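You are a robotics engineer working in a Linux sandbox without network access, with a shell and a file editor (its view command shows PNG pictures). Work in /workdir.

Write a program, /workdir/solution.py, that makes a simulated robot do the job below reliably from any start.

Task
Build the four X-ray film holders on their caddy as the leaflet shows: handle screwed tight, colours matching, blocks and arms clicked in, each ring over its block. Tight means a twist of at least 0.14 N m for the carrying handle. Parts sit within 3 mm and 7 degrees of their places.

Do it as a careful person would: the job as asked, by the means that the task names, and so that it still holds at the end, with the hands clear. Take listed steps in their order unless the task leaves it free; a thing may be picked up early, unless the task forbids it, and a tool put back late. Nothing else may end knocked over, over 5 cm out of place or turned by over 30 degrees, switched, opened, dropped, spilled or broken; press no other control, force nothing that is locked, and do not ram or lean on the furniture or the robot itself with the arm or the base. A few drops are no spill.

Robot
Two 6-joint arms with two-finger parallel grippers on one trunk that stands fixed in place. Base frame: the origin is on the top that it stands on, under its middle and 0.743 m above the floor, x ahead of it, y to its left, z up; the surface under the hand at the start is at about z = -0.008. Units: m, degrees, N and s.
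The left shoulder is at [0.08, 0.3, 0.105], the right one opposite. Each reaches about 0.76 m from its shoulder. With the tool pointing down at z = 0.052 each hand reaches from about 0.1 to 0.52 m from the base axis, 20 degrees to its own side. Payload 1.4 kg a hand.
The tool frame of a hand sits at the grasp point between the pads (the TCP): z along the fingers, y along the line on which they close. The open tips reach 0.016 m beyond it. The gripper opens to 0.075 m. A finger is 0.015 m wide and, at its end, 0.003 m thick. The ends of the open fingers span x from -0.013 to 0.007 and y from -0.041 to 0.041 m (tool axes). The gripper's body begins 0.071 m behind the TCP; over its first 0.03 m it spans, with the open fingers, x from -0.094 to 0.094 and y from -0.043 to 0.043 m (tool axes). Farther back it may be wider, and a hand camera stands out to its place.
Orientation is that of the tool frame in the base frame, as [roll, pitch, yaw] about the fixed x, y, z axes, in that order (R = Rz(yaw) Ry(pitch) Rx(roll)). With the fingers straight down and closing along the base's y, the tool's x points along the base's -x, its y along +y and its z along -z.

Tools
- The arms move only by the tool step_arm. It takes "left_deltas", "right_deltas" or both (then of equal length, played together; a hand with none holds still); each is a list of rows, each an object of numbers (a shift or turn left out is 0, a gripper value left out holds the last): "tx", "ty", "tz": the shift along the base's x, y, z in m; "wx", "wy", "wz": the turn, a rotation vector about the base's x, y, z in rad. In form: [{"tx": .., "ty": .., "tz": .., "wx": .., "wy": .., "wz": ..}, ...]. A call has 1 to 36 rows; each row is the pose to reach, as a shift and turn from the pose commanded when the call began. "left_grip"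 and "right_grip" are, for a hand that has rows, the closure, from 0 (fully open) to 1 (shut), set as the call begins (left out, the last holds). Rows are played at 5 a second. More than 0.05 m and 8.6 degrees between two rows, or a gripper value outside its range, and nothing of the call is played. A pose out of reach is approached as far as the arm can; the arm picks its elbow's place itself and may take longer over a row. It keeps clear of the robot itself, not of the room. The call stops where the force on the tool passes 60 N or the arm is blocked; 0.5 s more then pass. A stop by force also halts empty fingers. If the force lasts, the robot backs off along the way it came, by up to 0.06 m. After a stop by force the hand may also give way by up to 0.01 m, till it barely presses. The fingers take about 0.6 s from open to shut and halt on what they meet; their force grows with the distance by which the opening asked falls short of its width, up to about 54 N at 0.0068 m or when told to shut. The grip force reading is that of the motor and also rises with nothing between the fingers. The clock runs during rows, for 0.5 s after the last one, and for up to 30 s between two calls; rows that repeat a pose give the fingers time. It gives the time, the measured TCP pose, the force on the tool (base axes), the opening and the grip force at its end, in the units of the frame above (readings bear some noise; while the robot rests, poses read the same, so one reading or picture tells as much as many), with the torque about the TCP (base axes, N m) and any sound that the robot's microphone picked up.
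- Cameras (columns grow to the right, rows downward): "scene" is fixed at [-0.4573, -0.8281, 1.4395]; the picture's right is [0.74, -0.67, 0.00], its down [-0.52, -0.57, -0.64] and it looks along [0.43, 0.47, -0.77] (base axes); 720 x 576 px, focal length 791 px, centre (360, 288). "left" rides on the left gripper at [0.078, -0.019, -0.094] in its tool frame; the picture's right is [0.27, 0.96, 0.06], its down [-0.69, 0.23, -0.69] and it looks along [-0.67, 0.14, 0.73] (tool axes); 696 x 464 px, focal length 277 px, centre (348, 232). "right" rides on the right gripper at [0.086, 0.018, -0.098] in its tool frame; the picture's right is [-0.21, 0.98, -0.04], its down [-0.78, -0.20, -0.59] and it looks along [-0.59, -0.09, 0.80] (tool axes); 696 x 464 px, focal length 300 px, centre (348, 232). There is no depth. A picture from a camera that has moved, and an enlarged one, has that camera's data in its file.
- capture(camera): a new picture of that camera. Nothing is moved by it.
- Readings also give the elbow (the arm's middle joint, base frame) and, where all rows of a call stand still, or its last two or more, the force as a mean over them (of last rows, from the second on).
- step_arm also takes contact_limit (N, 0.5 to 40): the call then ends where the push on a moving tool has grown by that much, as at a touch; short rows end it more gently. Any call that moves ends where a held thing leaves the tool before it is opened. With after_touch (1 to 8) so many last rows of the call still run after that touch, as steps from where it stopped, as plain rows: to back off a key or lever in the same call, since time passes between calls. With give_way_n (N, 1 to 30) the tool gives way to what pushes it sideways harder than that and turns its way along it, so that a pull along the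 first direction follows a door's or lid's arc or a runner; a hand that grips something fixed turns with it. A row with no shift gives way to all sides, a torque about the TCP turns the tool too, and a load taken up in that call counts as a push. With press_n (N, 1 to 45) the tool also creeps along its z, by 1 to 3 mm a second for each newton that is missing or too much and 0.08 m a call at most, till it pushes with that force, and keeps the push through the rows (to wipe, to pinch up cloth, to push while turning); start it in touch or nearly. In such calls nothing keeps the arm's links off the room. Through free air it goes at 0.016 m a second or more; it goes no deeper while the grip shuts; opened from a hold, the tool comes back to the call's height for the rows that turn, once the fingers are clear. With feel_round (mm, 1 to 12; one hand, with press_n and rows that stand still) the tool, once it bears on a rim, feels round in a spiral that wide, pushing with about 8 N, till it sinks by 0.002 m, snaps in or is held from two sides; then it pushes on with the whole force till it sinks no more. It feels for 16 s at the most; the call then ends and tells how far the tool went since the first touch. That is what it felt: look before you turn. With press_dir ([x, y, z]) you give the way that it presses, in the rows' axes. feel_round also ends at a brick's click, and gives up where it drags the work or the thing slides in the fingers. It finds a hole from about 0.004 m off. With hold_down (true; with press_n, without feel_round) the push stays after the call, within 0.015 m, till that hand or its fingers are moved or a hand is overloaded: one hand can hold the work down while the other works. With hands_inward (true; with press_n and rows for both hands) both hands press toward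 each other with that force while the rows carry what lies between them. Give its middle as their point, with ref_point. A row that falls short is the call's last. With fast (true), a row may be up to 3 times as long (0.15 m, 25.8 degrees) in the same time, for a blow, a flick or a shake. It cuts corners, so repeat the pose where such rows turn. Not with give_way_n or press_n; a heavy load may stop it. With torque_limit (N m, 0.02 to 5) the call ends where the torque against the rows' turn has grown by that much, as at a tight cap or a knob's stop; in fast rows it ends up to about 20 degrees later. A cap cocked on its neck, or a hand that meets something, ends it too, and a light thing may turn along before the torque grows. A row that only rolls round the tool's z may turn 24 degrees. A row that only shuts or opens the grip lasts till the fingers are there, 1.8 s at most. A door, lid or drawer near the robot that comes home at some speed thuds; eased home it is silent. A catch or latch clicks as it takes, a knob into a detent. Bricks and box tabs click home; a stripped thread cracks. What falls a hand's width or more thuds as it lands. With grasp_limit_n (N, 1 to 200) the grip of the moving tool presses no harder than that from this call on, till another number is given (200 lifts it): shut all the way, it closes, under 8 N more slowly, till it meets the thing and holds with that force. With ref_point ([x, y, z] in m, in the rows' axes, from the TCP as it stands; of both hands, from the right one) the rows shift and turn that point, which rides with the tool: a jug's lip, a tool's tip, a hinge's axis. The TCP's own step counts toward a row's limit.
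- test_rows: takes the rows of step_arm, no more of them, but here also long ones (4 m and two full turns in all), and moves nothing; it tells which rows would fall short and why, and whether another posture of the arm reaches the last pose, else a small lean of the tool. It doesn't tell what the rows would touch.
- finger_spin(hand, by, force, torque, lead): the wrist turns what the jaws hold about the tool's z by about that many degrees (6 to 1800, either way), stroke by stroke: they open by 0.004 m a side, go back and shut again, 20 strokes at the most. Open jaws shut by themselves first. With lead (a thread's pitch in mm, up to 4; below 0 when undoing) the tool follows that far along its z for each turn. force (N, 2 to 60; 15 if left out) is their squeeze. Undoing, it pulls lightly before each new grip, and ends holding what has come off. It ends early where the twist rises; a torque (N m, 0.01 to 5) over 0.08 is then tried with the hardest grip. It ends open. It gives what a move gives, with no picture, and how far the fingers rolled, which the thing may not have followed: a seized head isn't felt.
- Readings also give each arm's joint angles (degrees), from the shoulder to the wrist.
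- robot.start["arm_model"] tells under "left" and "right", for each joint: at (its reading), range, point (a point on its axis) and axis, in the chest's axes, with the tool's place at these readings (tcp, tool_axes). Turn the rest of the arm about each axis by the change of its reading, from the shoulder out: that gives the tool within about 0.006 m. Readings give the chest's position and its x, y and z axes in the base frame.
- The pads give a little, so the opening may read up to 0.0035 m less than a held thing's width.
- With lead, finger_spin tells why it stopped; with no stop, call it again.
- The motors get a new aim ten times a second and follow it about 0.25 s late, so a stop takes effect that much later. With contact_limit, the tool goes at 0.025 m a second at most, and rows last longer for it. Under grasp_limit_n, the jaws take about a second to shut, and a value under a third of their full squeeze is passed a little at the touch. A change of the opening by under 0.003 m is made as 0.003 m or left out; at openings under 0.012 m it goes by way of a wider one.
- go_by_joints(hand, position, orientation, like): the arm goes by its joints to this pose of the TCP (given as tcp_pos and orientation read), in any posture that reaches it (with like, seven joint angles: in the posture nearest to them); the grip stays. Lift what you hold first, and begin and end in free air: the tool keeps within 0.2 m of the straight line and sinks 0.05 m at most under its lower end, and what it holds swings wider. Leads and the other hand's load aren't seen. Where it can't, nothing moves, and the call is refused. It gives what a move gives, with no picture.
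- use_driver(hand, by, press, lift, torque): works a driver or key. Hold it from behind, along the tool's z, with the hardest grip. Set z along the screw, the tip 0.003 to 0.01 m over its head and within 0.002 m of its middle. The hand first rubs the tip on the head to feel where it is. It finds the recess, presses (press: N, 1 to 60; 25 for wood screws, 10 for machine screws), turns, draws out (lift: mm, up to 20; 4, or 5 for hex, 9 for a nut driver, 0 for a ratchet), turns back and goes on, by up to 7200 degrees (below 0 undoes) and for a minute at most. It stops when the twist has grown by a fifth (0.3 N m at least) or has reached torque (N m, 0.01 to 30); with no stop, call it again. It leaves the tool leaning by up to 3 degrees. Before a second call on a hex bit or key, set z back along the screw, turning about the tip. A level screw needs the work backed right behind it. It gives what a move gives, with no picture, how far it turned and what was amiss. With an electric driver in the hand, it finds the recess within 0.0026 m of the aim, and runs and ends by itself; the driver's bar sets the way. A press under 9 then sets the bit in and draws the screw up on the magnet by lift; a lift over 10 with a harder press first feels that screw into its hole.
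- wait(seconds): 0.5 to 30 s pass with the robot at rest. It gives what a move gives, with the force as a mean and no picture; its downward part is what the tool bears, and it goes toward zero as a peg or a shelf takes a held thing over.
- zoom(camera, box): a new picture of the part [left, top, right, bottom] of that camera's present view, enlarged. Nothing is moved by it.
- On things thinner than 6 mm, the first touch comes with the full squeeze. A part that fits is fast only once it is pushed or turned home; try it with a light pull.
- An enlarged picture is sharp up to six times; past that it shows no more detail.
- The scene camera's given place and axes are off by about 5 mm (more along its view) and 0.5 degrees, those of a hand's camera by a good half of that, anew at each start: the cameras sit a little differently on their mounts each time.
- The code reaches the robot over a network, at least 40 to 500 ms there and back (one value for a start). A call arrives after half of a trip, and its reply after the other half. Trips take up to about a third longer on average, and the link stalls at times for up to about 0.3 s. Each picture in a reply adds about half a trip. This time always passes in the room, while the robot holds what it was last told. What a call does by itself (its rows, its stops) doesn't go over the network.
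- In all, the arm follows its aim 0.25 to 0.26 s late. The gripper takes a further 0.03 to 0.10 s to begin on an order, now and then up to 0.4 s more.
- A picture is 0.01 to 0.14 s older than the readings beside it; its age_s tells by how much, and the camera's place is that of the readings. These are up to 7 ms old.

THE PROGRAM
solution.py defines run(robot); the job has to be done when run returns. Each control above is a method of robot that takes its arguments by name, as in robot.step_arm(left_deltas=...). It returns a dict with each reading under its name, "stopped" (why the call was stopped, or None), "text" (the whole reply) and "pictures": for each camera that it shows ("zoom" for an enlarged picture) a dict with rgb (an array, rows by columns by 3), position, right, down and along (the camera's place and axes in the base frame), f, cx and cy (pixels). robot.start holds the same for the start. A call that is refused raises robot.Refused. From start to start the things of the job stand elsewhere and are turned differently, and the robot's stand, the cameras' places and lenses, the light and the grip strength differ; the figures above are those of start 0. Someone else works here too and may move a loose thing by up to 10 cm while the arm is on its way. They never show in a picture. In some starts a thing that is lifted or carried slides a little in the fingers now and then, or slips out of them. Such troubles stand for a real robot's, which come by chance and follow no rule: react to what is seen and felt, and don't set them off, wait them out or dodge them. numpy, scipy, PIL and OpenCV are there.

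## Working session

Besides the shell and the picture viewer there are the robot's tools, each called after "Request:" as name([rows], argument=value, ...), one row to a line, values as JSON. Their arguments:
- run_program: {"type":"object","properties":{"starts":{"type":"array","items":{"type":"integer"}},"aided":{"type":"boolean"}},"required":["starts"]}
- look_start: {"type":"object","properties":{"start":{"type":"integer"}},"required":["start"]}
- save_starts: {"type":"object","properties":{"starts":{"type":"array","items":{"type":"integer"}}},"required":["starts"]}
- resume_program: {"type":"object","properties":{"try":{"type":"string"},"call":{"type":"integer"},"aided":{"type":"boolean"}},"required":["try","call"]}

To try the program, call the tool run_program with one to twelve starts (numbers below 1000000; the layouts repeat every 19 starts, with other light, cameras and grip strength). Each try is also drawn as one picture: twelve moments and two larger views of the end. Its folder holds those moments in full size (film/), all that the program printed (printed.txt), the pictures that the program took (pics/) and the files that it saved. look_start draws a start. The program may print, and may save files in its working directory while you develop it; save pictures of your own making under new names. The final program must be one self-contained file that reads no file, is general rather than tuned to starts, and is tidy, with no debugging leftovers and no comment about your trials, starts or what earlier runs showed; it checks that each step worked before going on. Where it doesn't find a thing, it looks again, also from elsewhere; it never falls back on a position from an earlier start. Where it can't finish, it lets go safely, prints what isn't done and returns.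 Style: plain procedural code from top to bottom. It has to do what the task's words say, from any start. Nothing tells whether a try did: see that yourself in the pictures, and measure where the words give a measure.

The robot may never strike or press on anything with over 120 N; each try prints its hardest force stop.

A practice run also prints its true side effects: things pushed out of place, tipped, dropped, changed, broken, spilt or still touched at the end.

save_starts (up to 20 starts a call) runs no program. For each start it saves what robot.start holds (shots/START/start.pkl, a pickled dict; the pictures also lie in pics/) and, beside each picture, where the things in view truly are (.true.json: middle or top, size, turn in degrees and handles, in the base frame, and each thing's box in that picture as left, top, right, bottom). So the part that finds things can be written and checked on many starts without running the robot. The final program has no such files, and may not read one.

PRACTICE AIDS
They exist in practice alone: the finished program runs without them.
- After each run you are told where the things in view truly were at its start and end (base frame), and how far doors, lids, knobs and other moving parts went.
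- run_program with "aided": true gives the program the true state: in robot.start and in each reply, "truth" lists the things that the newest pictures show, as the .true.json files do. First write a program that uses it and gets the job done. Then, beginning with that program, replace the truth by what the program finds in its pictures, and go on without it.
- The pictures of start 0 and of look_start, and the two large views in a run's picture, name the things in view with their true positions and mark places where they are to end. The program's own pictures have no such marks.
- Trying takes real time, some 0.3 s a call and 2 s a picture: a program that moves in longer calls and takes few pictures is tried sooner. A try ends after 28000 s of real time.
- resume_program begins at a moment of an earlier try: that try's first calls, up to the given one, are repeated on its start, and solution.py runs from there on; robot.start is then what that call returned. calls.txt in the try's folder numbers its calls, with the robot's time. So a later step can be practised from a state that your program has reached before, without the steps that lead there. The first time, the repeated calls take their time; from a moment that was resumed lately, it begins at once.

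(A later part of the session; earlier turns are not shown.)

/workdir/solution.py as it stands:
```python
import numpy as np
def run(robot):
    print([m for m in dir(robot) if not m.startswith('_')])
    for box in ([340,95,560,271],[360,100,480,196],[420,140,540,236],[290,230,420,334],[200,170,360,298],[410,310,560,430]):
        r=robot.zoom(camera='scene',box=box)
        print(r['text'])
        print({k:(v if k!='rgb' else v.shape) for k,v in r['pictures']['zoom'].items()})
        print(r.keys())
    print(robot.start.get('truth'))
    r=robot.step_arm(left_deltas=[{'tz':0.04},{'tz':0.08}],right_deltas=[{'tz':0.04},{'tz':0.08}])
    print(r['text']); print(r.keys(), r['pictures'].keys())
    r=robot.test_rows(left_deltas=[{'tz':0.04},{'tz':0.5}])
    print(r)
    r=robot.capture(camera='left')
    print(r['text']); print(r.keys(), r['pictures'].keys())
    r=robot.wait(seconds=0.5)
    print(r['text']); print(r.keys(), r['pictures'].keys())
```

```bash
cd /workdir; ls -R runs/002_start0; cut -c1-900 runs/002_start0/printed.txt; cat runs/002_start0/calls.txt
```

```text
runs/002_start0:
calls.txt
film
film.png
pics
printed.txt
solution.py

runs/002_start0/film:
00_0s.png
01_0s.png
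02_0s.png
03_6s.png
04_6s.png
05_6s.png
06_6s.png
07_6s.png
08_6s.png
09_6s.png
10_6s.png
11_6s.png

runs/002_start0/pics:
000_left.json
000_left.png
000_right.json
000_right.png
000_scene.json
000_scene.png
001_zoom.json
001_zoom.png
002_zoom.json
002_zoom.png
003_zoom.json
003_zoom.png
004_zoom.json
004_zoom.png
005_zoom.json
005_zoom.png
006_zoom.json
006_zoom.png
009_left.json
009_left.png
['Refused', 'start']
3.27 times; it has an f, cx and cy of its own
{'position': array([-0.4573, -0.8281,  1.4395]), 'right': array([ 0.7414, -0.6711,  0.    ]), 'down': array([-0.5159, -0.57  , -0.6395]), 'along': array([ 0.4292,  0.4741, -0.7688]), 'f': 2589.6, 'cx': 65.5, 'cy': 631.6, 'age_s': 0.074, 'rgb': (576, 720, 3)}
dict_keys(['stopped', 'text', '3.27 times; it has an f, cx and cy of its own', 'truth', 'pictures'])
6.00 times; it has an f, cx and cy of its own
{'position': array([-0.4573, -0.8281,  1.4395]), 'right': array([ 0.7414, -0.6711,  0.    ]), 'down': array([-0.5159, -0.57  , -0.6395]), 'along': array([ 0.4292,  0.4741, -0.7688]), 'f': 4747.6, 'cx': 0.0, 'cy': 1128.0, 'age_s': 0.107, 'rgb': (576, 720, 3)}
dict_keys(['stopped', 'text', '6.00 times; it has an f, cx and cy of its own', 'truth', 'pictures'])
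6.00 times; it has an f, cx and cy of its own
{'position': array([-0.4573, -0.8281,  1.4395]), 'right': array([ 0.7414, -0.6711,  0.    ]), 'down': array([-0.5159, -0.57  , -0.6395]), 'along': array([ 0.4292,  0.4741, -0.7688]), 'f': 4747.6, 'cx': -360.0, 'cy': 888.0, 'age_s': 0.063, 'rgb': (576, 720, 3)}
dict_keys(['stopped', 'text', '6.00 times; it has an f, cx and cy of its own', 'truth', 'pictures'])
5.54 times; it has an f, cx and cy of its own
{'position': array([-0.4573, -0.8281,  1.4395]), 'right': array([ 0.7414, -0.6711,  0.    ]), 'down': array([-0.5159, -0.57  , -0.6395]), 'along': array([ 0.4292,  0.4741, -0.7688]), 'f': 4382.4, 'cx': 387.7, 'cy': 321.2, 'age_s': 0.122, 'rgb': (576, 720, 3)}
dict_keys(['stopped', 'text', '5.54 times; it has an f, cx and cy of its own', 'truth', 'pictures'])
4.50 times; it has an f, cx and cy of its own
{'position': array([-0.4573, -0.8281,  1.4395]), 'right': array([ 0.7414, -0.6711,  0.    ]), 'down': array([-0.5159, -0.57  , -0.6395]), 'along': array([ 0.4292,  0.4741, -0.7688]), 'f': 3560.7, 'cx': 720.0, 'cy': 531.0, 'age_s': 0.114, 'rgb': (576, 720, 3)}
dict_keys(['stopped', 'text', '4.50 times; it has an f, cx and cy of its own', 'truth', 'pictures'])
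4.80 times; it has an f, cx and cy of its own
{'position': array([-0.4573, -0.8281,  1.4395]), 'right': array([ 0.7414, -0.6711,  0.    ]), 'down': array([-0.5159, -0.57  , -0.6395]), 'along': array([ 0.4292,  0.4741, -0.7688]), 'f': 3798.1, 'cx': -240.0, 'cy': -105.6, 'age_s': 0.067, 'rgb': (576, 720, 3)}
dict_keys(['stopped', 'text', '4.80 times; it has an f, cx and cy of its own', 'truth', 'pictures'])
[{'name': 'blue aiming ring', 'centre': [0.439, 0.355, 0.007], 'size': [0.085, 0.066, 0.014], 'yaw': -138.0, 'tilt': 0, 'foot_top_z': [0.0, 0.014]}, {'name': 'yellow aiming ring', 'centre': [0.406, -0.342, 0.007], 'size': [0.085, 0.066, 0.014], 'yaw': 7.0, 'tilt': 0, 'foot_top_z': [0.0, 0.014]}, {'name': 'red aiming ring', 'centre': [0.178, 0.389, 0.004], 'size': [0.085, 0.066, 0.014], 'yaw': 93.0, 'tilt': 10, 'foot_top_z': [-0.009, 0.018]}, {'name': 'green aiming ring', 'centre': [0.274, -0.374, 0.006], 'size': [0.085, 0.066, 0.014], 'yaw': -88.0, 'tilt': 10, 'foot_top_z': [-0.008, 0.02]}, {'name': 'carrying handle', 'centre': [0.375, 0.196, 0.064], 'size': [0.027, 0.027, 0.128], 'yaw': 35.0, 'tilt': 0, 'foot_top_z': [0.0, 0.128]}, {'name': 'blue bite block', 'centre': [0.172, 0.293, 0.007], 'size': [0.039, 0.025, 0.031], 'yaw': 154.0, 'tilt': 79, 'foot_top_z': [-0.008, 0.023]}, {'name'
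clock: 4.0
left_tcp_pos: [0.3899, 0.2956, 0.1482]
left_orientation: [-179.6, -1.4, -179.8]
left_wrist_force: [-6.3, 0.2, -3.5]
left_torque: [0.01, -0.1, -0.03]
left_opening: 0.075
left_grasp_force: 0.2
left_joint angles: [0.5, 24.9, 0.0, 69.1, 87.4, 89.6, 0.6]
left_elbow: [0.1911, 0.299, 0.345]
left hand out of reach, approached as far as the arm can: row 1 (row 1: joint 4 at its end (1 is at the shoulder); short by 0.012 m and 0.0 degrees)
right_tcp_pos: [0.3959, -0.2954, 0.1505]
right_orientation: [179.6, -0.6, -180.0]
right_wrist_force: [-2.2, -0.5, -0.6]
right_torque: [-0.02, -0.04, 0.02]
right_opening: 0.075
right_grasp_force: 0.0
right_joint angles: [0.5, 25.7, 0.0, 67.2, 87.6, 89.6, 0.5]
right_elbow: [0.195, -0.2991, 0.3429]
right hand out of reach, approached as far as the arm can: row 1 (row 1: joint 4 at its end (1 is at the shoulder); short by 0.016 m and 0.0 degrees)
left joints allow a turn about the tool's z of: [120.0, -120.0]
right joints allow a turn about the tool's z of: [120.0, -120.0]
chest position: [0.0001, 0.0, 0.105]
chest axes: [[1.0, 0.0, 0.0], [0.0, 1.0, 0.0], [0.0, 0.0, 1.0]]
dict_keys(['stopped', 'text', 'clock', 'left_tcp_pos', 'left_orientation', 'left_wrist_force', 'left_torque', 'left_opening', 'left_grasp_force', 'left_joint angles', 'left_elbow', 'left hand out of reach, approached as far as the arm can', 'right_tcp_pos', 'right_orientation', 'right_wrist_force', 'right_torque', 'right_opening', 'right_grasp_force', 'right_joint angles', 'right_elbow', 'right hand out of reach, approached as far as the arm can', "left joints allow a turn about the tool's z of", "right joints allow a turn about the tool's z of", 'chest position', 'chest axes', 'truth', 'pictures']) dict_keys([])
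{'stopped': None, 'text': 'left hand would fall short: row 1, 2 (row 1: joint 4 at its end (1 is at the shoulder); short by 0.039 m and 0.0 degrees; no clear posture reaches the last pose from here)', 'left hand would fall short': 'row 1, 2 (row 1: joint 4 at its end (1 is at the shoulder); short by 0.039 m and 0.0 degrees; no clear posture reaches the last pose from here)', 'truth': [{'name': 'blue aiming ring', 'centre': [0.439, 0.355, 0.007], 'size': [0.085, 0.066, 0.014], 'yaw': -138.0, 'tilt': 0, 'foot_top_z': [0.0, 0.014]}, {'name': 'yellow aiming ring', 'centre': [0.406, -0.342, 0.007], 'size': [0.085, 0.066, 0.014], 'yaw': 7.0, 'tilt': 0, 'foot_top_z': [0.0, 0.014]}, {'name': 'red aiming ring', 'centre': [0.178, 0.389, 0.004], 'size': [0.085, 0.066, 0.014], 'yaw': 93.0, 'tilt': 10, 'foot_top_z': [-0.009, 0.018]}, {'name': 'green aiming ring', 'centre': [0.274, -0.374, 0.006], 'si
taken
dict_keys(['stopped', 'text', 'taken', 'truth', 'pictures']) dict_keys(['left'])
clock: 6.0
left_tcp_pos: [0.3901, 0.2958, 0.1485]
left_orientation: [-179.6, -1.3, -179.8]
left_wrist_force: [-3.7, -0.2, -2.4]
left_mean force: [-4.07, -0.15, -2.76]
left_torque: [0.02, -0.03, 0.04]
left_opening: 0.075
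left_grasp_force: 0.1
left_joint angles: [0.4, 24.9, 0.0, 69.1, 87.4, 89.6, 0.6]
left_elbow: [0.1911, 0.299, 0.345]
right_tcp_pos: [0.396, -0.2956, 0.1505]
right_orientation: [179.6, -0.5, -180.0]
right_wrist_force: [-3.8, 0.0, -1.2]
right_mean force: [-4.1, 0.2, -1.65]
right_torque: [-0.02, -0.04, 0.0]
right_opening: 0.075
right_grasp_force: 0.0
right_joint angles: [0.5, 25.7, 0.0, 67.2, 87.6, 89.6, 0.5]
right_elbow: [0.195, -0.2991, 0.3429]
chest position: [0.0001, 0.0, 0.105]
chest axes: [[1.0, 0.0, 0.0], [0.0, 1.0, 0.0], [0.0, 0.0, 1.0]]
dict_keys(['stopped', 'text', 'clock', 'left_tcp_pos', 'left_orientation', 'left_wrist_force', 'left_mean force', 'left_torque', 'left_opening', 'left_grasp_force', 'left_joint angles', 'left_elbow', 'right_tcp_pos', 'right_orientation', 'right_wrist_force', 'right_mean force', 'right_torque', 'right_opening', 'right_grasp_force', 'right_joint angles', 'right_elbow', 'chest position', 'chest axes', 'truth', 'pictures']) dict_keys([])
1 0.2 s zoom
2 0.7 s zoom
3 1.2 s zoom
4 1.9 s zoom
5 2.3 s zoom
6 2.8 s zoom
7 4.0 s step_arm
8 4.3 s test_rows
9 4.6 s capture
10 6.0 s wait
```

View /workdir/runs/002_start0/film.png

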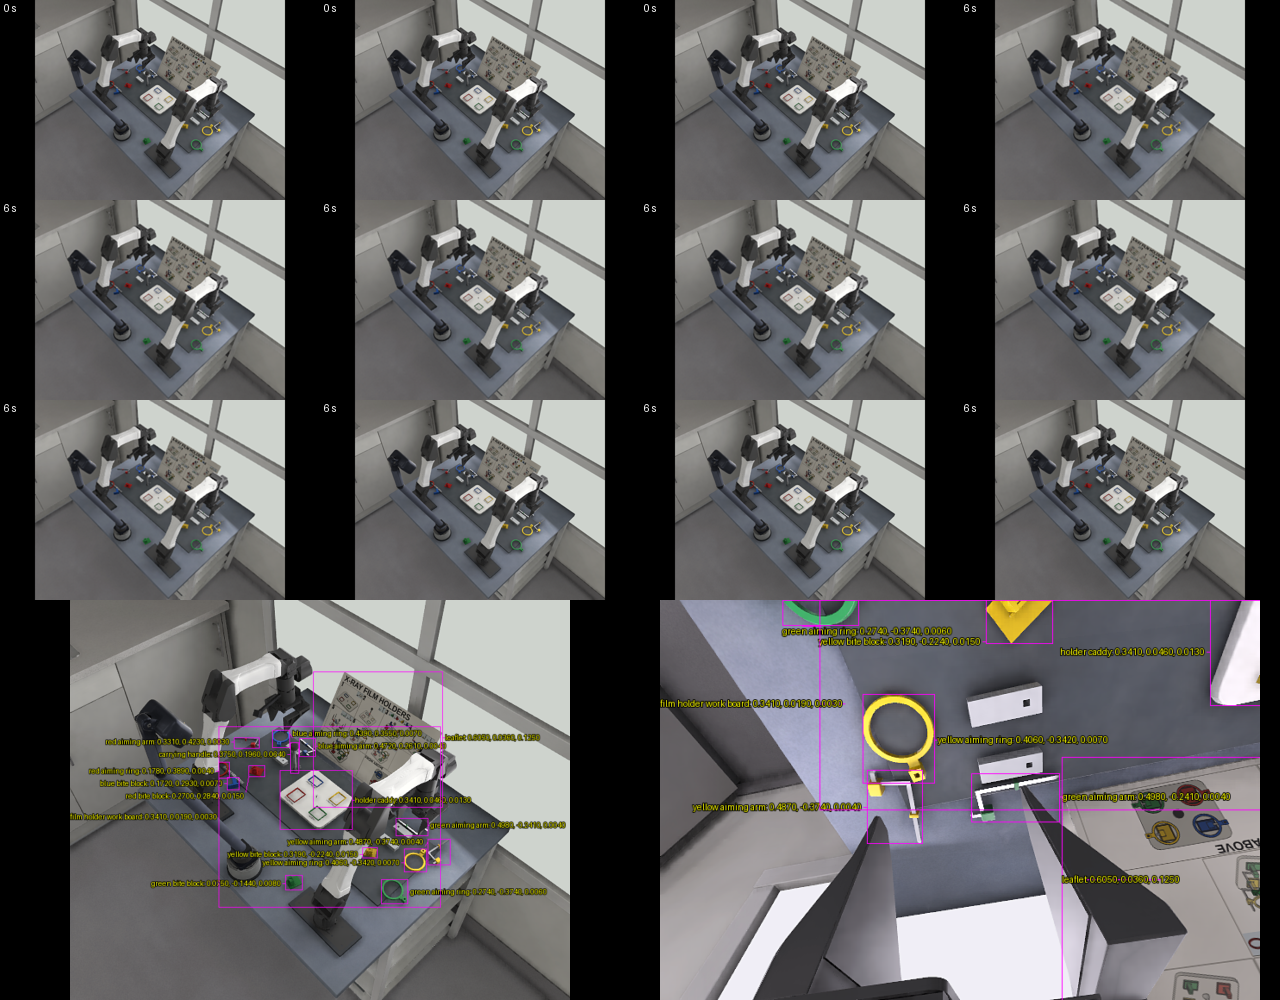

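View /workdir/runs/002_start0/pics/001_zoom.png

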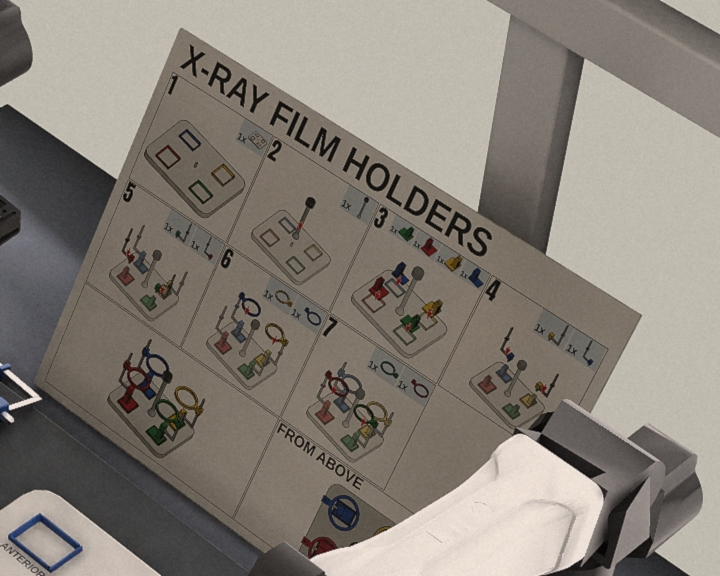

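View /workdir/runs/002_start0/pics/004_zoom.png

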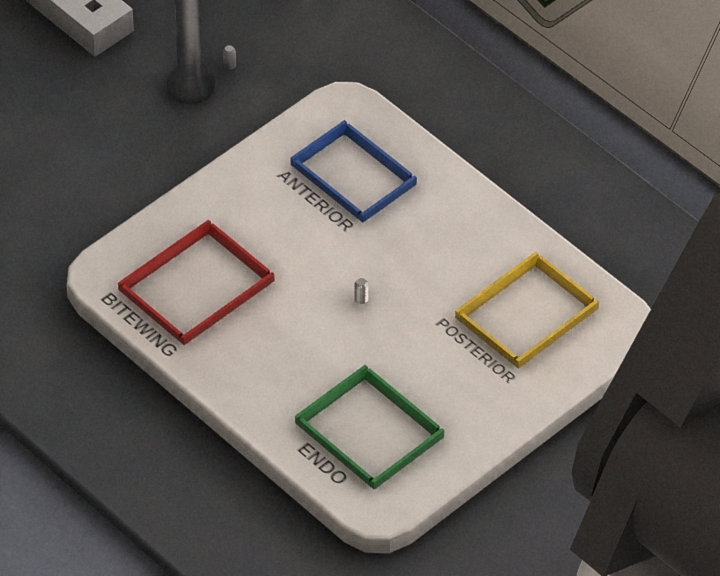

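View /workdir/runs/002_start0/pics/005_zoom.png

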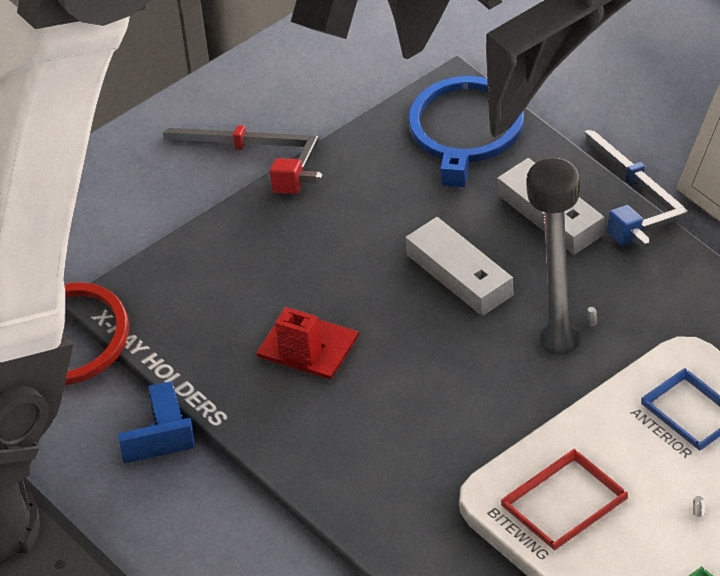

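View /workdir/runs/002_start0/pics/006_zoom.png

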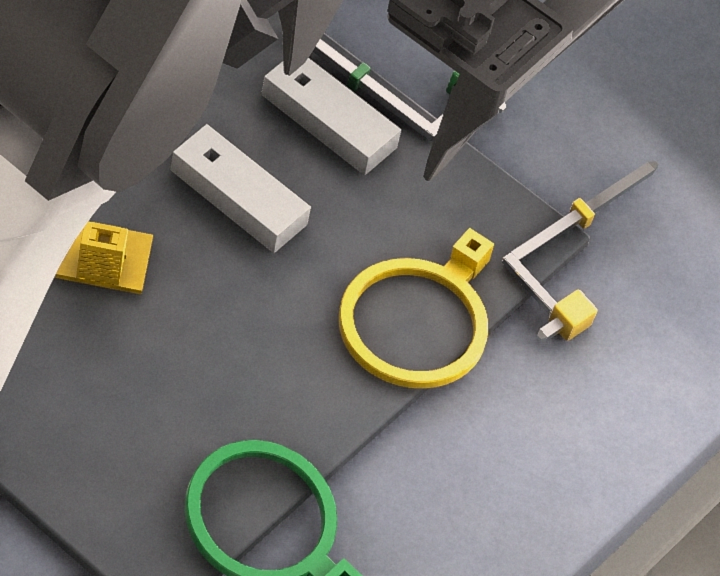

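```bash
mkdir -p /workdir/dev; cd /workdir/dev; cat > kin.py <<'EOF'
import numpy as np
from scipy.spatial.transform import Rotation as Rot
J=[0,1,3,4,5,6]
def rodr(a,t):
    x,y,z=a; K=np.array([[0,-z,y],[z,0,-x],[-y,x,0]])
    return np.eye(3)+np.sin(t)*K+(1-np.cos(t))*K@K
def make_chain(start,hand):
    m=start['arm_model'][hand]; c=np.array(start['chest position'])
    ax=np.array(m['axis'])[J]; ax/=np.linalg.norm(ax,axis=1)[:,None]
    u,_,v=np.linalg.svd(np.array(m['tool_axes']).T)
    return dict(at=np.radians(np.array(m['at'])[J]),lim=np.radians(np.array(m['range'])[J]),pt=np.array(m['point'])[J]+c,ax=ax,p=np.array(m['tcp'])+c,R=u@v)
def fk(ch,q):
    R=np.eye(3);t=np.zeros(3);pts=[];axs=[]
    for i in range(6):
        pts.append(R@ch['pt'][i]+t);axs.append(R@ch['ax'][i])
        Ri=rodr(ch['ax'][i],q[i]-ch['at'][i])
        t=t+R@(ch['pt'][i]-Ri@ch['pt'][i]);R=R@Ri
    return R@ch['p']+t,R@ch['R'],np.array(pts),np.array(axs)
def ik(ch,p,R,q0,margin=0.0,it=60):
    q=np.array(q0,float)
    for k in range(it):
        pp,RR,pts,axs=fk(ch,q)
        e=np.r_[p-pp,0.2*Rot.from_matrix(R@RR.T).as_rotvec()]
        if np.linalg.norm(e)<1e-5: break
        Jm=np.vstack([np.cross(axs,pp-pts).T,0.2*axs.T])
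        dq=np.linalg.solve(Jm.T@Jm+1e-5*np.eye(6),Jm.T@e)
        dq*=min(1,0.4/np.abs(dq).max())
        q=np.clip(q+dq,ch['lim'][:,0]+margin,ch['lim'][:,1]-margin)
    return q,np.linalg.norm(e)
EOF
python3 -c "
from kin import *
import pickle
s=pickle.load(open('../shots/0/start.pkl','rb'))
np.set_printoptions(precision=4,suppress=True,linewidth=200)
ch=make_chain(s,'left')
print(fk(ch,np.radians([0,0,90,0,90,0])))
print(fk(ch,np.radians([0,0,90,90,90,0])))
D=np.diag([-1.,1,-1])
# max z tool-down per radius
for pitch in [0,10,20,30,45,60,90,-10,-20,-30,-45]:
  out=[]
  for r in np.arange(0.1,0.7,0.05):
    zs=[]
    for z in np.arange(0,0.4,0.01):
        q,e=ik(ch,np.array([0.06+r,0.3,z]),rodr([0,1,0],-np.radians(pitch))@D,ch['at'])
        if e<1e-3: zs.append(z)
    out.append('%.2f:%s'%(r,('%.2f-%.2f'%(zs[0],zs[-1]) if zs else '-')))
  print(pitch,' '.join(out))
"
```

```text
(array([0.5655, 0.3   , 0.385 ]), array([[-0.    , -0.0001,  1.    ],
       [ 0.0001,  1.    ,  0.0001],
       [-1.    ,  0.0001, -0.    ]]), array([[0.0601, 0.3   , 0.0641],
       [0.0801, 0.3   , 0.105 ],
       [0.0801, 0.3   , 0.369 ],
       [0.3251, 0.3   , 0.4291],
       [0.3991, 0.3   , 0.4685],
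       [0.4345, 0.3   , 0.429 ]]), array([[ 0.,  0., -1.],
       [ 0.,  1.,  0.],
       [ 0.,  1., -0.],
       [ 0.,  1., -0.],
       [ 0., -0.,  1.],
       [-1., -0.,  0.]]))
(array([0.2811, 0.3   , 0.1887]), array([[-1.    ,  0.0001, -0.    ],
       [ 0.0001,  1.    ,  0.0001],
       [ 0.    ,  0.0001, -1.    ]]), array([[0.0601, 0.3   , 0.0641],
       [0.0801, 0.3   , 0.105 ],
       [0.0801, 0.3   , 0.369 ],
       [0.3251, 0.3   , 0.4291],
       [0.3646, 0.3   , 0.355 ],
       [0.3251, 0.3   , 0.3197]]), array([[ 0.    ,  0.    , -1.    ],
       [ 0.    ,  1.    ,  0.    ],
       [ 0.    ,  1.    , -0.    ],
       [ 0.    ,  1.    , -0.    ],
       [ 1.    , -0.    , -0.    ],
       [ 0.    , -0.0001,  1.    ]]))
0 0.10:0.00-0.15 0.15:0.00-0.17 0.20:0.00-0.17 0.25:0.00-0.17 0.30:0.00-0.16 0.35:0.00-0.14 0.40:0.00-0.11 0.45:0.00-0.05 0.50:- 0.55:- 0.60:- 0.65:-
10 0.10:0.00-0.17 0.15:0.00-0.19 0.20:0.00-0.21 0.25:0.00-0.21 0.30:0.00-0.21 0.35:0.00-0.20 0.40:0.00-0.17 0.45:0.00-0.13 0.50:0.00-0.04 0.55:- 0.60:- 0.65:-
20 0.10:0.00-0.19 0.15:0.00-0.23 0.20:0.00-0.25 0.25:0.00-0.26 0.30:0.00-0.26 0.35:0.00-0.25 0.40:0.00-0.23 0.45:0.00-0.19 0.50:0.00-0.13 0.55:0.00-0.03 0.60:- 0.65:-
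30 0.10:0.00-0.22 0.15:0.00-0.26 0.20:0.00-0.29 0.25:0.00-0.30 0.30:0.00-0.30 0.35:0.00-0.30 0.40:0.00-0.28 0.45:0.00-0.25 0.50:0.00-0.20 0.55:0.00-0.13 0.60:0.00-0.01 0.65:-
45 0.10:0.06-0.29 0.15:0.00-0.33 0.20:0.00-0.36 0.25:0.00-0.37 0.30:0.00-0.37 0.35:0.00-0.37 0.40:0.00-0.35 0.45:0.00-0.33 0.50:0.00-0.29 0.55:0.00-0.24 0.60:0.00-0.17 0.65:0.00-0.06
60 0.10:0.16-0.37 0.15:0.10-0.39 0.20:0.04-0.39 0.25:0.02-0.39 0.30:0.00-0.39 0.35:0.00-0.39 0.40:0.00-0.39 0.45:0.00-0.39 0.50:0.00-0.37 0.55:0.00-0.33 0.60:0.00-0.28 0.65:0.00-0.21
90 0.10:0.30-0.39 0.15:0.27-0.39 0.20:0.22-0.39 0.25:0.15-0.39 0.30:0.14-0.39 0.35:0.09-0.39 0.40:0.08-0.39 0.45:0.06-0.39 0.50:0.02-0.39 0.55:0.00-0.39 0.60:0.00-0.39 0.65:0.00-0.39
-10 0.10:0.00-0.13 0.15:0.00-0.14 0.20:0.00-0.14 0.25:0.00-0.14 0.30:0.00-0.12 0.35:0.00-0.09 0.40:0.00-0.04 0.45:- 0.50:- 0.55:- 0.60:- 0.65:-
-20 0.10:0.00-0.11 0.15:0.00-0.12 0.20:0.00-0.11 0.25:0.00-0.10 0.30:0.00-0.07 0.35:0.00-0.02 0.40:- 0.45:- 0.50:- 0.55:- 0.60:- 0.65:-
-30 0.10:0.00-0.10 0.15:0.00-0.10 0.20:0.00-0.08 0.25:0.00-0.05 0.30:0.00-0.01 0.35:- 0.40:- 0.45:- 0.50:- 0.55:- 0.60:- 0.65:-
-45 0.10:0.00-0.08 0.15:0.00-0.06 0.20:0.00-0.03 0.25:- 0.30:- 0.35:- 0.40:- 0.45:- 0.50:- 0.55:- 0.60:- 0.65:-
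```

View /workdir/runs/002_start0/pics/003_zoom.png

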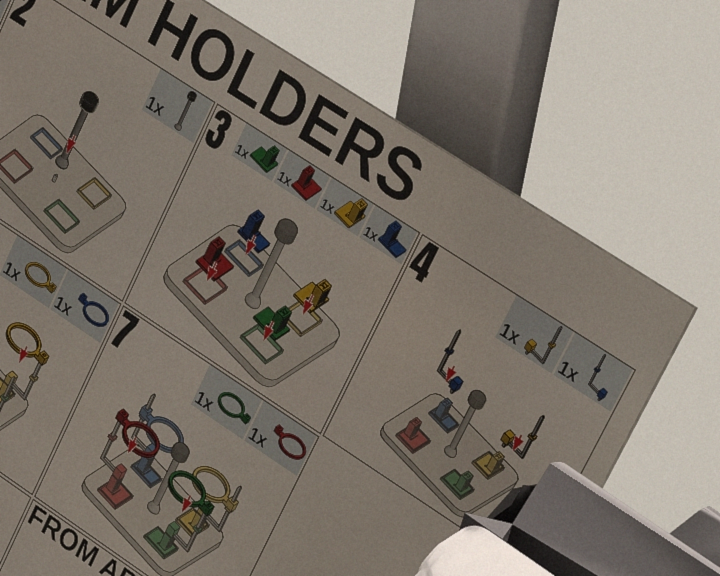

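```bash
cd /workdir/dev; cat > mv0.py <<'EOF'
D=np.diag([-1.,1,-1])
S={}
def pose(r,h):
    return np.array(r[h+'_tcp_pos']),Rot.from_euler('xyz',r[h+'_orientation'],degrees=True).as_matrix()
def init(robot):
    S['robot']=robot;S['r']=robot.start
    for h in ('left','right'):
        S[h]=dict(ch=make_chain(robot.start,h))
        p,R=pose(robot.start,h);c=robot.start['pictures'][h]
        S[h]['cp']=R.T@(c['position']-p);S[h]['cR']=R.T@np.array([c['right'],c['down'],c['along']]).T
def joints(h): return np.radians(np.array(S['r'][h+'_joint angles'])[J])
def seed(ch,p):
    b=ch['pt'][0];return np.array([np.arctan2(p[1]-b[1],p[0]-b[0])*ch['ax'][0][2],0.4,1.5,1.0,np.pi/2,0])
def go(h,p,R,grip=None,**kw):
    ch=S[h]['ch'];q0=joints(h);q1,e=ik(ch,np.array(p),R,seed(ch,p))
    if e>1e-3: print('UNREACH',h,p,e);return
    p0,R0=fk(ch,q0)[:2]
    n=int(max(np.abs(q1-q0).sum()/0.1,np.linalg.norm(p-p0)/0.025))+1
    P=[fk(ch,q0+(q1-q0)*(i+1)/n)[:2] for i in range(n)]
    P.append(P[-1])
    while P:
        part,P=P[:36],P[36:]
        rows=[dict(zip(('tx','ty','tz','wx','wy','wz'),map(float,np.r_[a-p0,Rot.from_matrix(b@R0.T).as_rotvec()]))) for a,b in part]
        a={h+'_deltas':rows};a.update(kw)
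        if grip is not None:a[h+'_grip']=grip
        S['r']=S['robot'].step_arm(**a)
        p0,R0=part[-1]
    pp,RR=pose(S['r'],h)
    print('go',h,np.round(p,3),'err mm',np.round((pp-p)*1000,1),np.round(np.degrees(Rot.from_matrix(RR@R.T).as_rotvec()),1),S['r']['stopped'],S['r'][h+'_wrist_force'])
def cam_pose(h,eye,at,up):
    z=np.array(at,float)-eye;z/=np.linalg.norm(z);x=np.cross(z,up);x/=np.linalg.norm(x)
    Rc=np.array([x,np.cross(z,x),z]).T
    R=Rc@S[h]['cR'].T
    u,_,v=np.linalg.svd(R);R=u@v
    return np.array(eye)-R@S[h]['cp'],R
def proj(c,P):
    d=np.array(P)-c['position'];z=d@c['along']
    return np.stack([d@c['right']/z*c['f']+c['cx'],d@c['down']/z*c['f']+c['cy']],-1)
def zoom_at(cam,c,P,k):
    H,W=c['rgb'].shape[:2];u,v=proj(c,P);w=W/k;hh=H/k
    l=int(np.clip(u-w/2,0,W-w));t=int(np.clip(v-hh/2,0,H-hh))
    return S['robot'].zoom(camera=cam,box=[l,t,int(l+w),int(t+hh)])
EOF
cat > t1.py <<'EOF'
def run(robot):
    init(robot)
    T={t['name']:t for t in robot.start['truth']}
    L=np.array(T['leaflet']['centre'])
    h='right'
    go('left',[0.2,0.55,0.2],rodr([0,0,1],1.0)@rodr([0,1,0],-0.4)@D)
    go(h,[0.3,-0.3,0.22],rodr([0,1,0],-0.5)@D)
    go(h,[0.40,0.0,0.27],rodr([0,0,1],0.3)@rodr([0,1,0],-0.6)@D)
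    c=robot.capture(camera=h)['pictures'][h]
    for dy in (0.13,0,-0.13):
        for dz in (0.06,-0.02,-0.09):
            zoom_at(h,c,L+[dz*0.6,dy,dz],4)
    go(h,[0.3,-0.3,0.22],rodr([0,1,0],-0.5)@D)
    go(h,[0.05,-0.6,0.2],rodr([0,0,1],-1.6)@rodr([0,1,0],-0.4)@D)
    c=robot.capture(camera='scene')['pictures']['scene']
    for dy,dz in((0.13,-0.08),(-0.1,-0.08)):
        zoom_at('scene',c,L+[dz*0.6,dy,dz],6)
EOF
cat kin.py mv0.py t1.py > ../solution.py
```

```text
(no output)
```

Request:
run_program(starts=[0], aided=true)

```text
start 0: the program ran to its end; ended at 22 s after 17 calls; force stops 0; side effects: none; picture: runs/003_start0/film.png
truly, at the start (base frame, m): blue aiming ring middle [0.439, 0.355, 0.007], turned -138.0 degrees; yellow aiming ring middle [0.406, -0.342, 0.007], turned 7.0 degrees; red aiming ring middle [0.178, 0.389, 0.004], turned 93.0 degrees; green aiming ring middle [0.274, -0.374, 0.006], turned -88.0 degrees; carrying handle middle [0.375, 0.196, 0.064], turned 35.0 degrees; blue bite block middle [0.172, 0.293, 0.007], turned 154.0 degrees; blue aiming arm middle [0.472, 0.261, 0.004], turned 175.0 degrees; yellow bite block middle [0.319, -0.224, 0.015], turned -146.0 degrees; yellow aiming arm middle [0.487, -0.374, 0.004], turned 83.0 degrees; red bite block middle [0.27, 0.284, 0.015], turned 26.0 degrees; red aiming arm middle [0.331, 0.423, 0.003], turned -143.0 degrees; green bite block middle [0.075, -0.144, 0.008], turned 168.0 degrees; green aiming arm middle [0.498, -0.241, 0.004], turned -176.0 degrees; holder caddy middle [0.341, 0.046, 0.013], turned -89.0 degrees; film holder work board middle [0.341, 0.019, 0.003], turned -89.0 degrees; leaflet middle [0.605, 0.036, 0.125], turned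 -88.0 degrees
truly, at the end (base frame, m): blue aiming ring middle [0.439, 0.355, 0.007], turned -138.0 degrees; yellow aiming ring middle [0.406, -0.342, 0.007], turned 7.0 degrees; red aiming ring middle [0.178, 0.389, 0.004], turned 93.0 degrees; carrying handle middle [0.375, 0.196, 0.064], turned 35.0 degrees; blue bite block middle [0.172, 0.293, 0.007], turned 154.0 degrees; blue aiming arm middle [0.472, 0.261, 0.004], turned 175.0 degrees; yellow bite block middle [0.319, -0.224, 0.015], turned -146.0 degrees; yellow aiming arm middle [0.487, -0.374, 0.004], turned 83.0 degrees; red bite block middle [0.27, 0.284, 0.015], turned 26.0 degrees; red aiming arm middle [0.331, 0.423, 0.003], turned -143.0 degrees; green bite block middle [0.075, -0.144, 0.008], turned 168.0 degrees; green aiming arm middle [0.498, -0.241, 0.004], turned -176.0 degrees
go left [0.2  0.55 0.2 ] err mm [-0.7  0.1 -0.2] [-0.5  0.3  0.3] None [2.9, 2.1, 2.9]
go right [ 0.3  -0.3   0.22] err mm [ 0.1 -0.1  0.8] [0.1 0.5 0.1] None [1.8, 1.1, 2.9]
UNREACH right [0.4, 0.0, 0.27] 0.05824908313182173
go right [ 0.3  -0.3   0.22] err mm [-0.8  0.   0.5] [-0.1 -0.1 -0. ] None [2.0, -0.2, 1.8]
go right [ 0.05 -0.6   0.2 ] err mm [2.6 2.3 0.1] [-0.4  0.1  0.2] None [0.9, 2.1, -1.6]
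```

```bash
cd /workdir/dev; cat > t1.py <<'EOF'
def run(robot):
    init(robot)
    T={t['name']:t for t in robot.start['truth']}
    L=np.array(T['leaflet']['centre'])
    h='right'
    go('left',[0.2,0.55,0.2],rodr([0,0,1],1.0)@rodr([0,1,0],-0.4)@D)
    go(h,[0.3,-0.3,0.22],rodr([0,1,0],-0.5)@D)
    go(h,[0.38,-0.05,0.23],rodr([0,0,1],0.4)@rodr([0,1,0],-0.6)@D)
    c=robot.capture(camera=h)['pictures'][h]
    for dy in (0.13,0,-0.13):
        for dz in (0.06,-0.02,-0.09):
            zoom_at(h,c,L+[dz*0.6-0.02,dy,dz],4)
EOF
cat kin.py mv0.py t1.py > ../solution.py
```

```text
(no output)
```

Request:
run_program(starts=[0], aided=true)

```text
start 0: the program ran to its end; ended at 20 s after 13 calls; force stops 0; side effects: none; picture: runs/004_start0/film.png
truly, at the start (base frame, m): blue aiming ring middle [0.439, 0.355, 0.007], turned -138.0 degrees; yellow aiming ring middle [0.406, -0.342, 0.007], turned 7.0 degrees; red aiming ring middle [0.178, 0.389, 0.004], turned 93.0 degrees; green aiming ring middle [0.274, -0.374, 0.006], turned -88.0 degrees; carrying handle middle [0.375, 0.196, 0.064], turned 35.0 degrees; blue bite block middle [0.172, 0.293, 0.007], turned 154.0 degrees; blue aiming arm middle [0.472, 0.261, 0.004], turned 175.0 degrees; yellow bite block middle [0.319, -0.224, 0.015], turned -146.0 degrees; yellow aiming arm middle [0.487, -0.374, 0.004], turned 83.0 degrees; red bite block middle [0.27, 0.284, 0.015], turned 26.0 degrees; red aiming arm middle [0.331, 0.423, 0.003], turned -143.0 degrees; green bite block middle [0.075, -0.144, 0.008], turned 168.0 degrees; green aiming arm middle [0.498, -0.241, 0.004], turned -176.0 degrees; holder caddy middle [0.341, 0.046, 0.013], turned -89.0 degrees; film holder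 work board middle [0.341, 0.019, 0.003], turned -89.0 degrees; leaflet middle [0.605, 0.036, 0.125], turned -88.0 degrees
truly, at the end (base frame, m): blue aiming ring middle [0.439, 0.355, 0.007], turned -138.0 degrees; yellow aiming ring middle [0.406, -0.342, 0.007], turned 7.0 degrees; red aiming ring middle [0.178, 0.389, 0.004], turned 93.0 degrees; green aiming ring middle [0.274, -0.374, 0.006], turned -88.0 degrees; carrying handle middle [0.375, 0.196, 0.064], turned 35.0 degrees; blue bite block middle [0.172, 0.293, 0.007], turned 154.0 degrees; blue aiming arm middle [0.472, 0.261, 0.004], turned 175.0 degrees; yellow bite block middle [0.319, -0.224, 0.015], turned -146.0 degrees; yellow aiming arm middle [0.487, -0.374, 0.004], turned 83.0 degrees; red bite block middle [0.27, 0.284, 0.015], turned 26.0 degrees; red aiming arm middle [0.331, 0.423, 0.003], turned -143.0 degrees; green bite block middle [0.075, -0.144, 0.008], turned 168.0 degrees; green aiming arm middle [0.498, -0.241, 0.004], turned -176.0 degrees; holder caddy middle [0.341, 0.046, 0.013], turned -89.0 degrees; film holder work board middle [0.341, 0.019, 0.003], turned -89.0 degrees; leaflet middle [0.605, 0.036, 0.125], turned -88.0 degrees
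go left [0.2  0.55 0.2 ] err mm [-0.7  0.1 -0.2] [-0.5  0.3  0.3] None [2.9, 2.1, 2.9]
go right [ 0.3  -0.3   0.22] err mm [ 0.1 -0.1  0.8] [0.1 0.5 0.1] None [1.8, 1.1, 2.9]
go right [ 0.38 -0.05  0.23] err mm [-2.7 -3.4 -0.6] [ 0.2 -0.2 -0.2] None [-2.1, -3.3, -3.3]
```

```bash
cd /workdir/dev; cat > mont.py <<'EOF'
import sys,cv2,numpy as np
# usage: mont.py out cols scale [rot] files
out=sys.argv[1];cols=int(sys.argv[2]);sc=float(sys.argv[3]);fs=sys.argv[4:]
rot=False
if fs[0]=='rot':rot=True;fs=fs[1:]
ims=[]
for f in fs:
    im=cv2.imread(f)
    if rot: im=im[::-1,::-1].copy()
    im=cv2.resize(im,None,fx=sc,fy=sc,interpolation=cv2.INTER_AREA)
    cv2.putText(im,f.split('/')[-1][:-4],(3,12),0,0.45,(255,0,255),1,cv2.LINE_AA)
    ims.append(im)
H=max(i.shape[0] for i in ims);W=max(i.shape[1] for i in ims)
rows=(len(ims)+cols-1)//cols
M=np.zeros((rows*H,cols*W,3),np.uint8)
for k,im in enumerate(ims): M[k//cols*H:k//cols*H+im.shape[0],k%cols*W:k%cols*W+im.shape[1]]=im
cv2.imwrite(out,M)
EOF
ls ../runs/004*/pics; python3 mont.py /tmp/m.png 3 0.9 rot ../runs/004*/pics/*zoom.png
```

```text
000_left.json
000_left.png
000_right.json
000_right.png
000_scene.json
000_scene.png
006_right.json
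006_right.png
007_zoom.json
007_zoom.png
008_zoom.json
008_zoom.png
009_zoom.json
009_zoom.png
010_zoom.json
010_zoom.png
011_zoom.json
011_zoom.png
012_zoom.json
012_zoom.png
013_zoom.json
013_zoom.png
014_zoom.json
014_zoom.png
015_zoom.json
015_zoom.png
```

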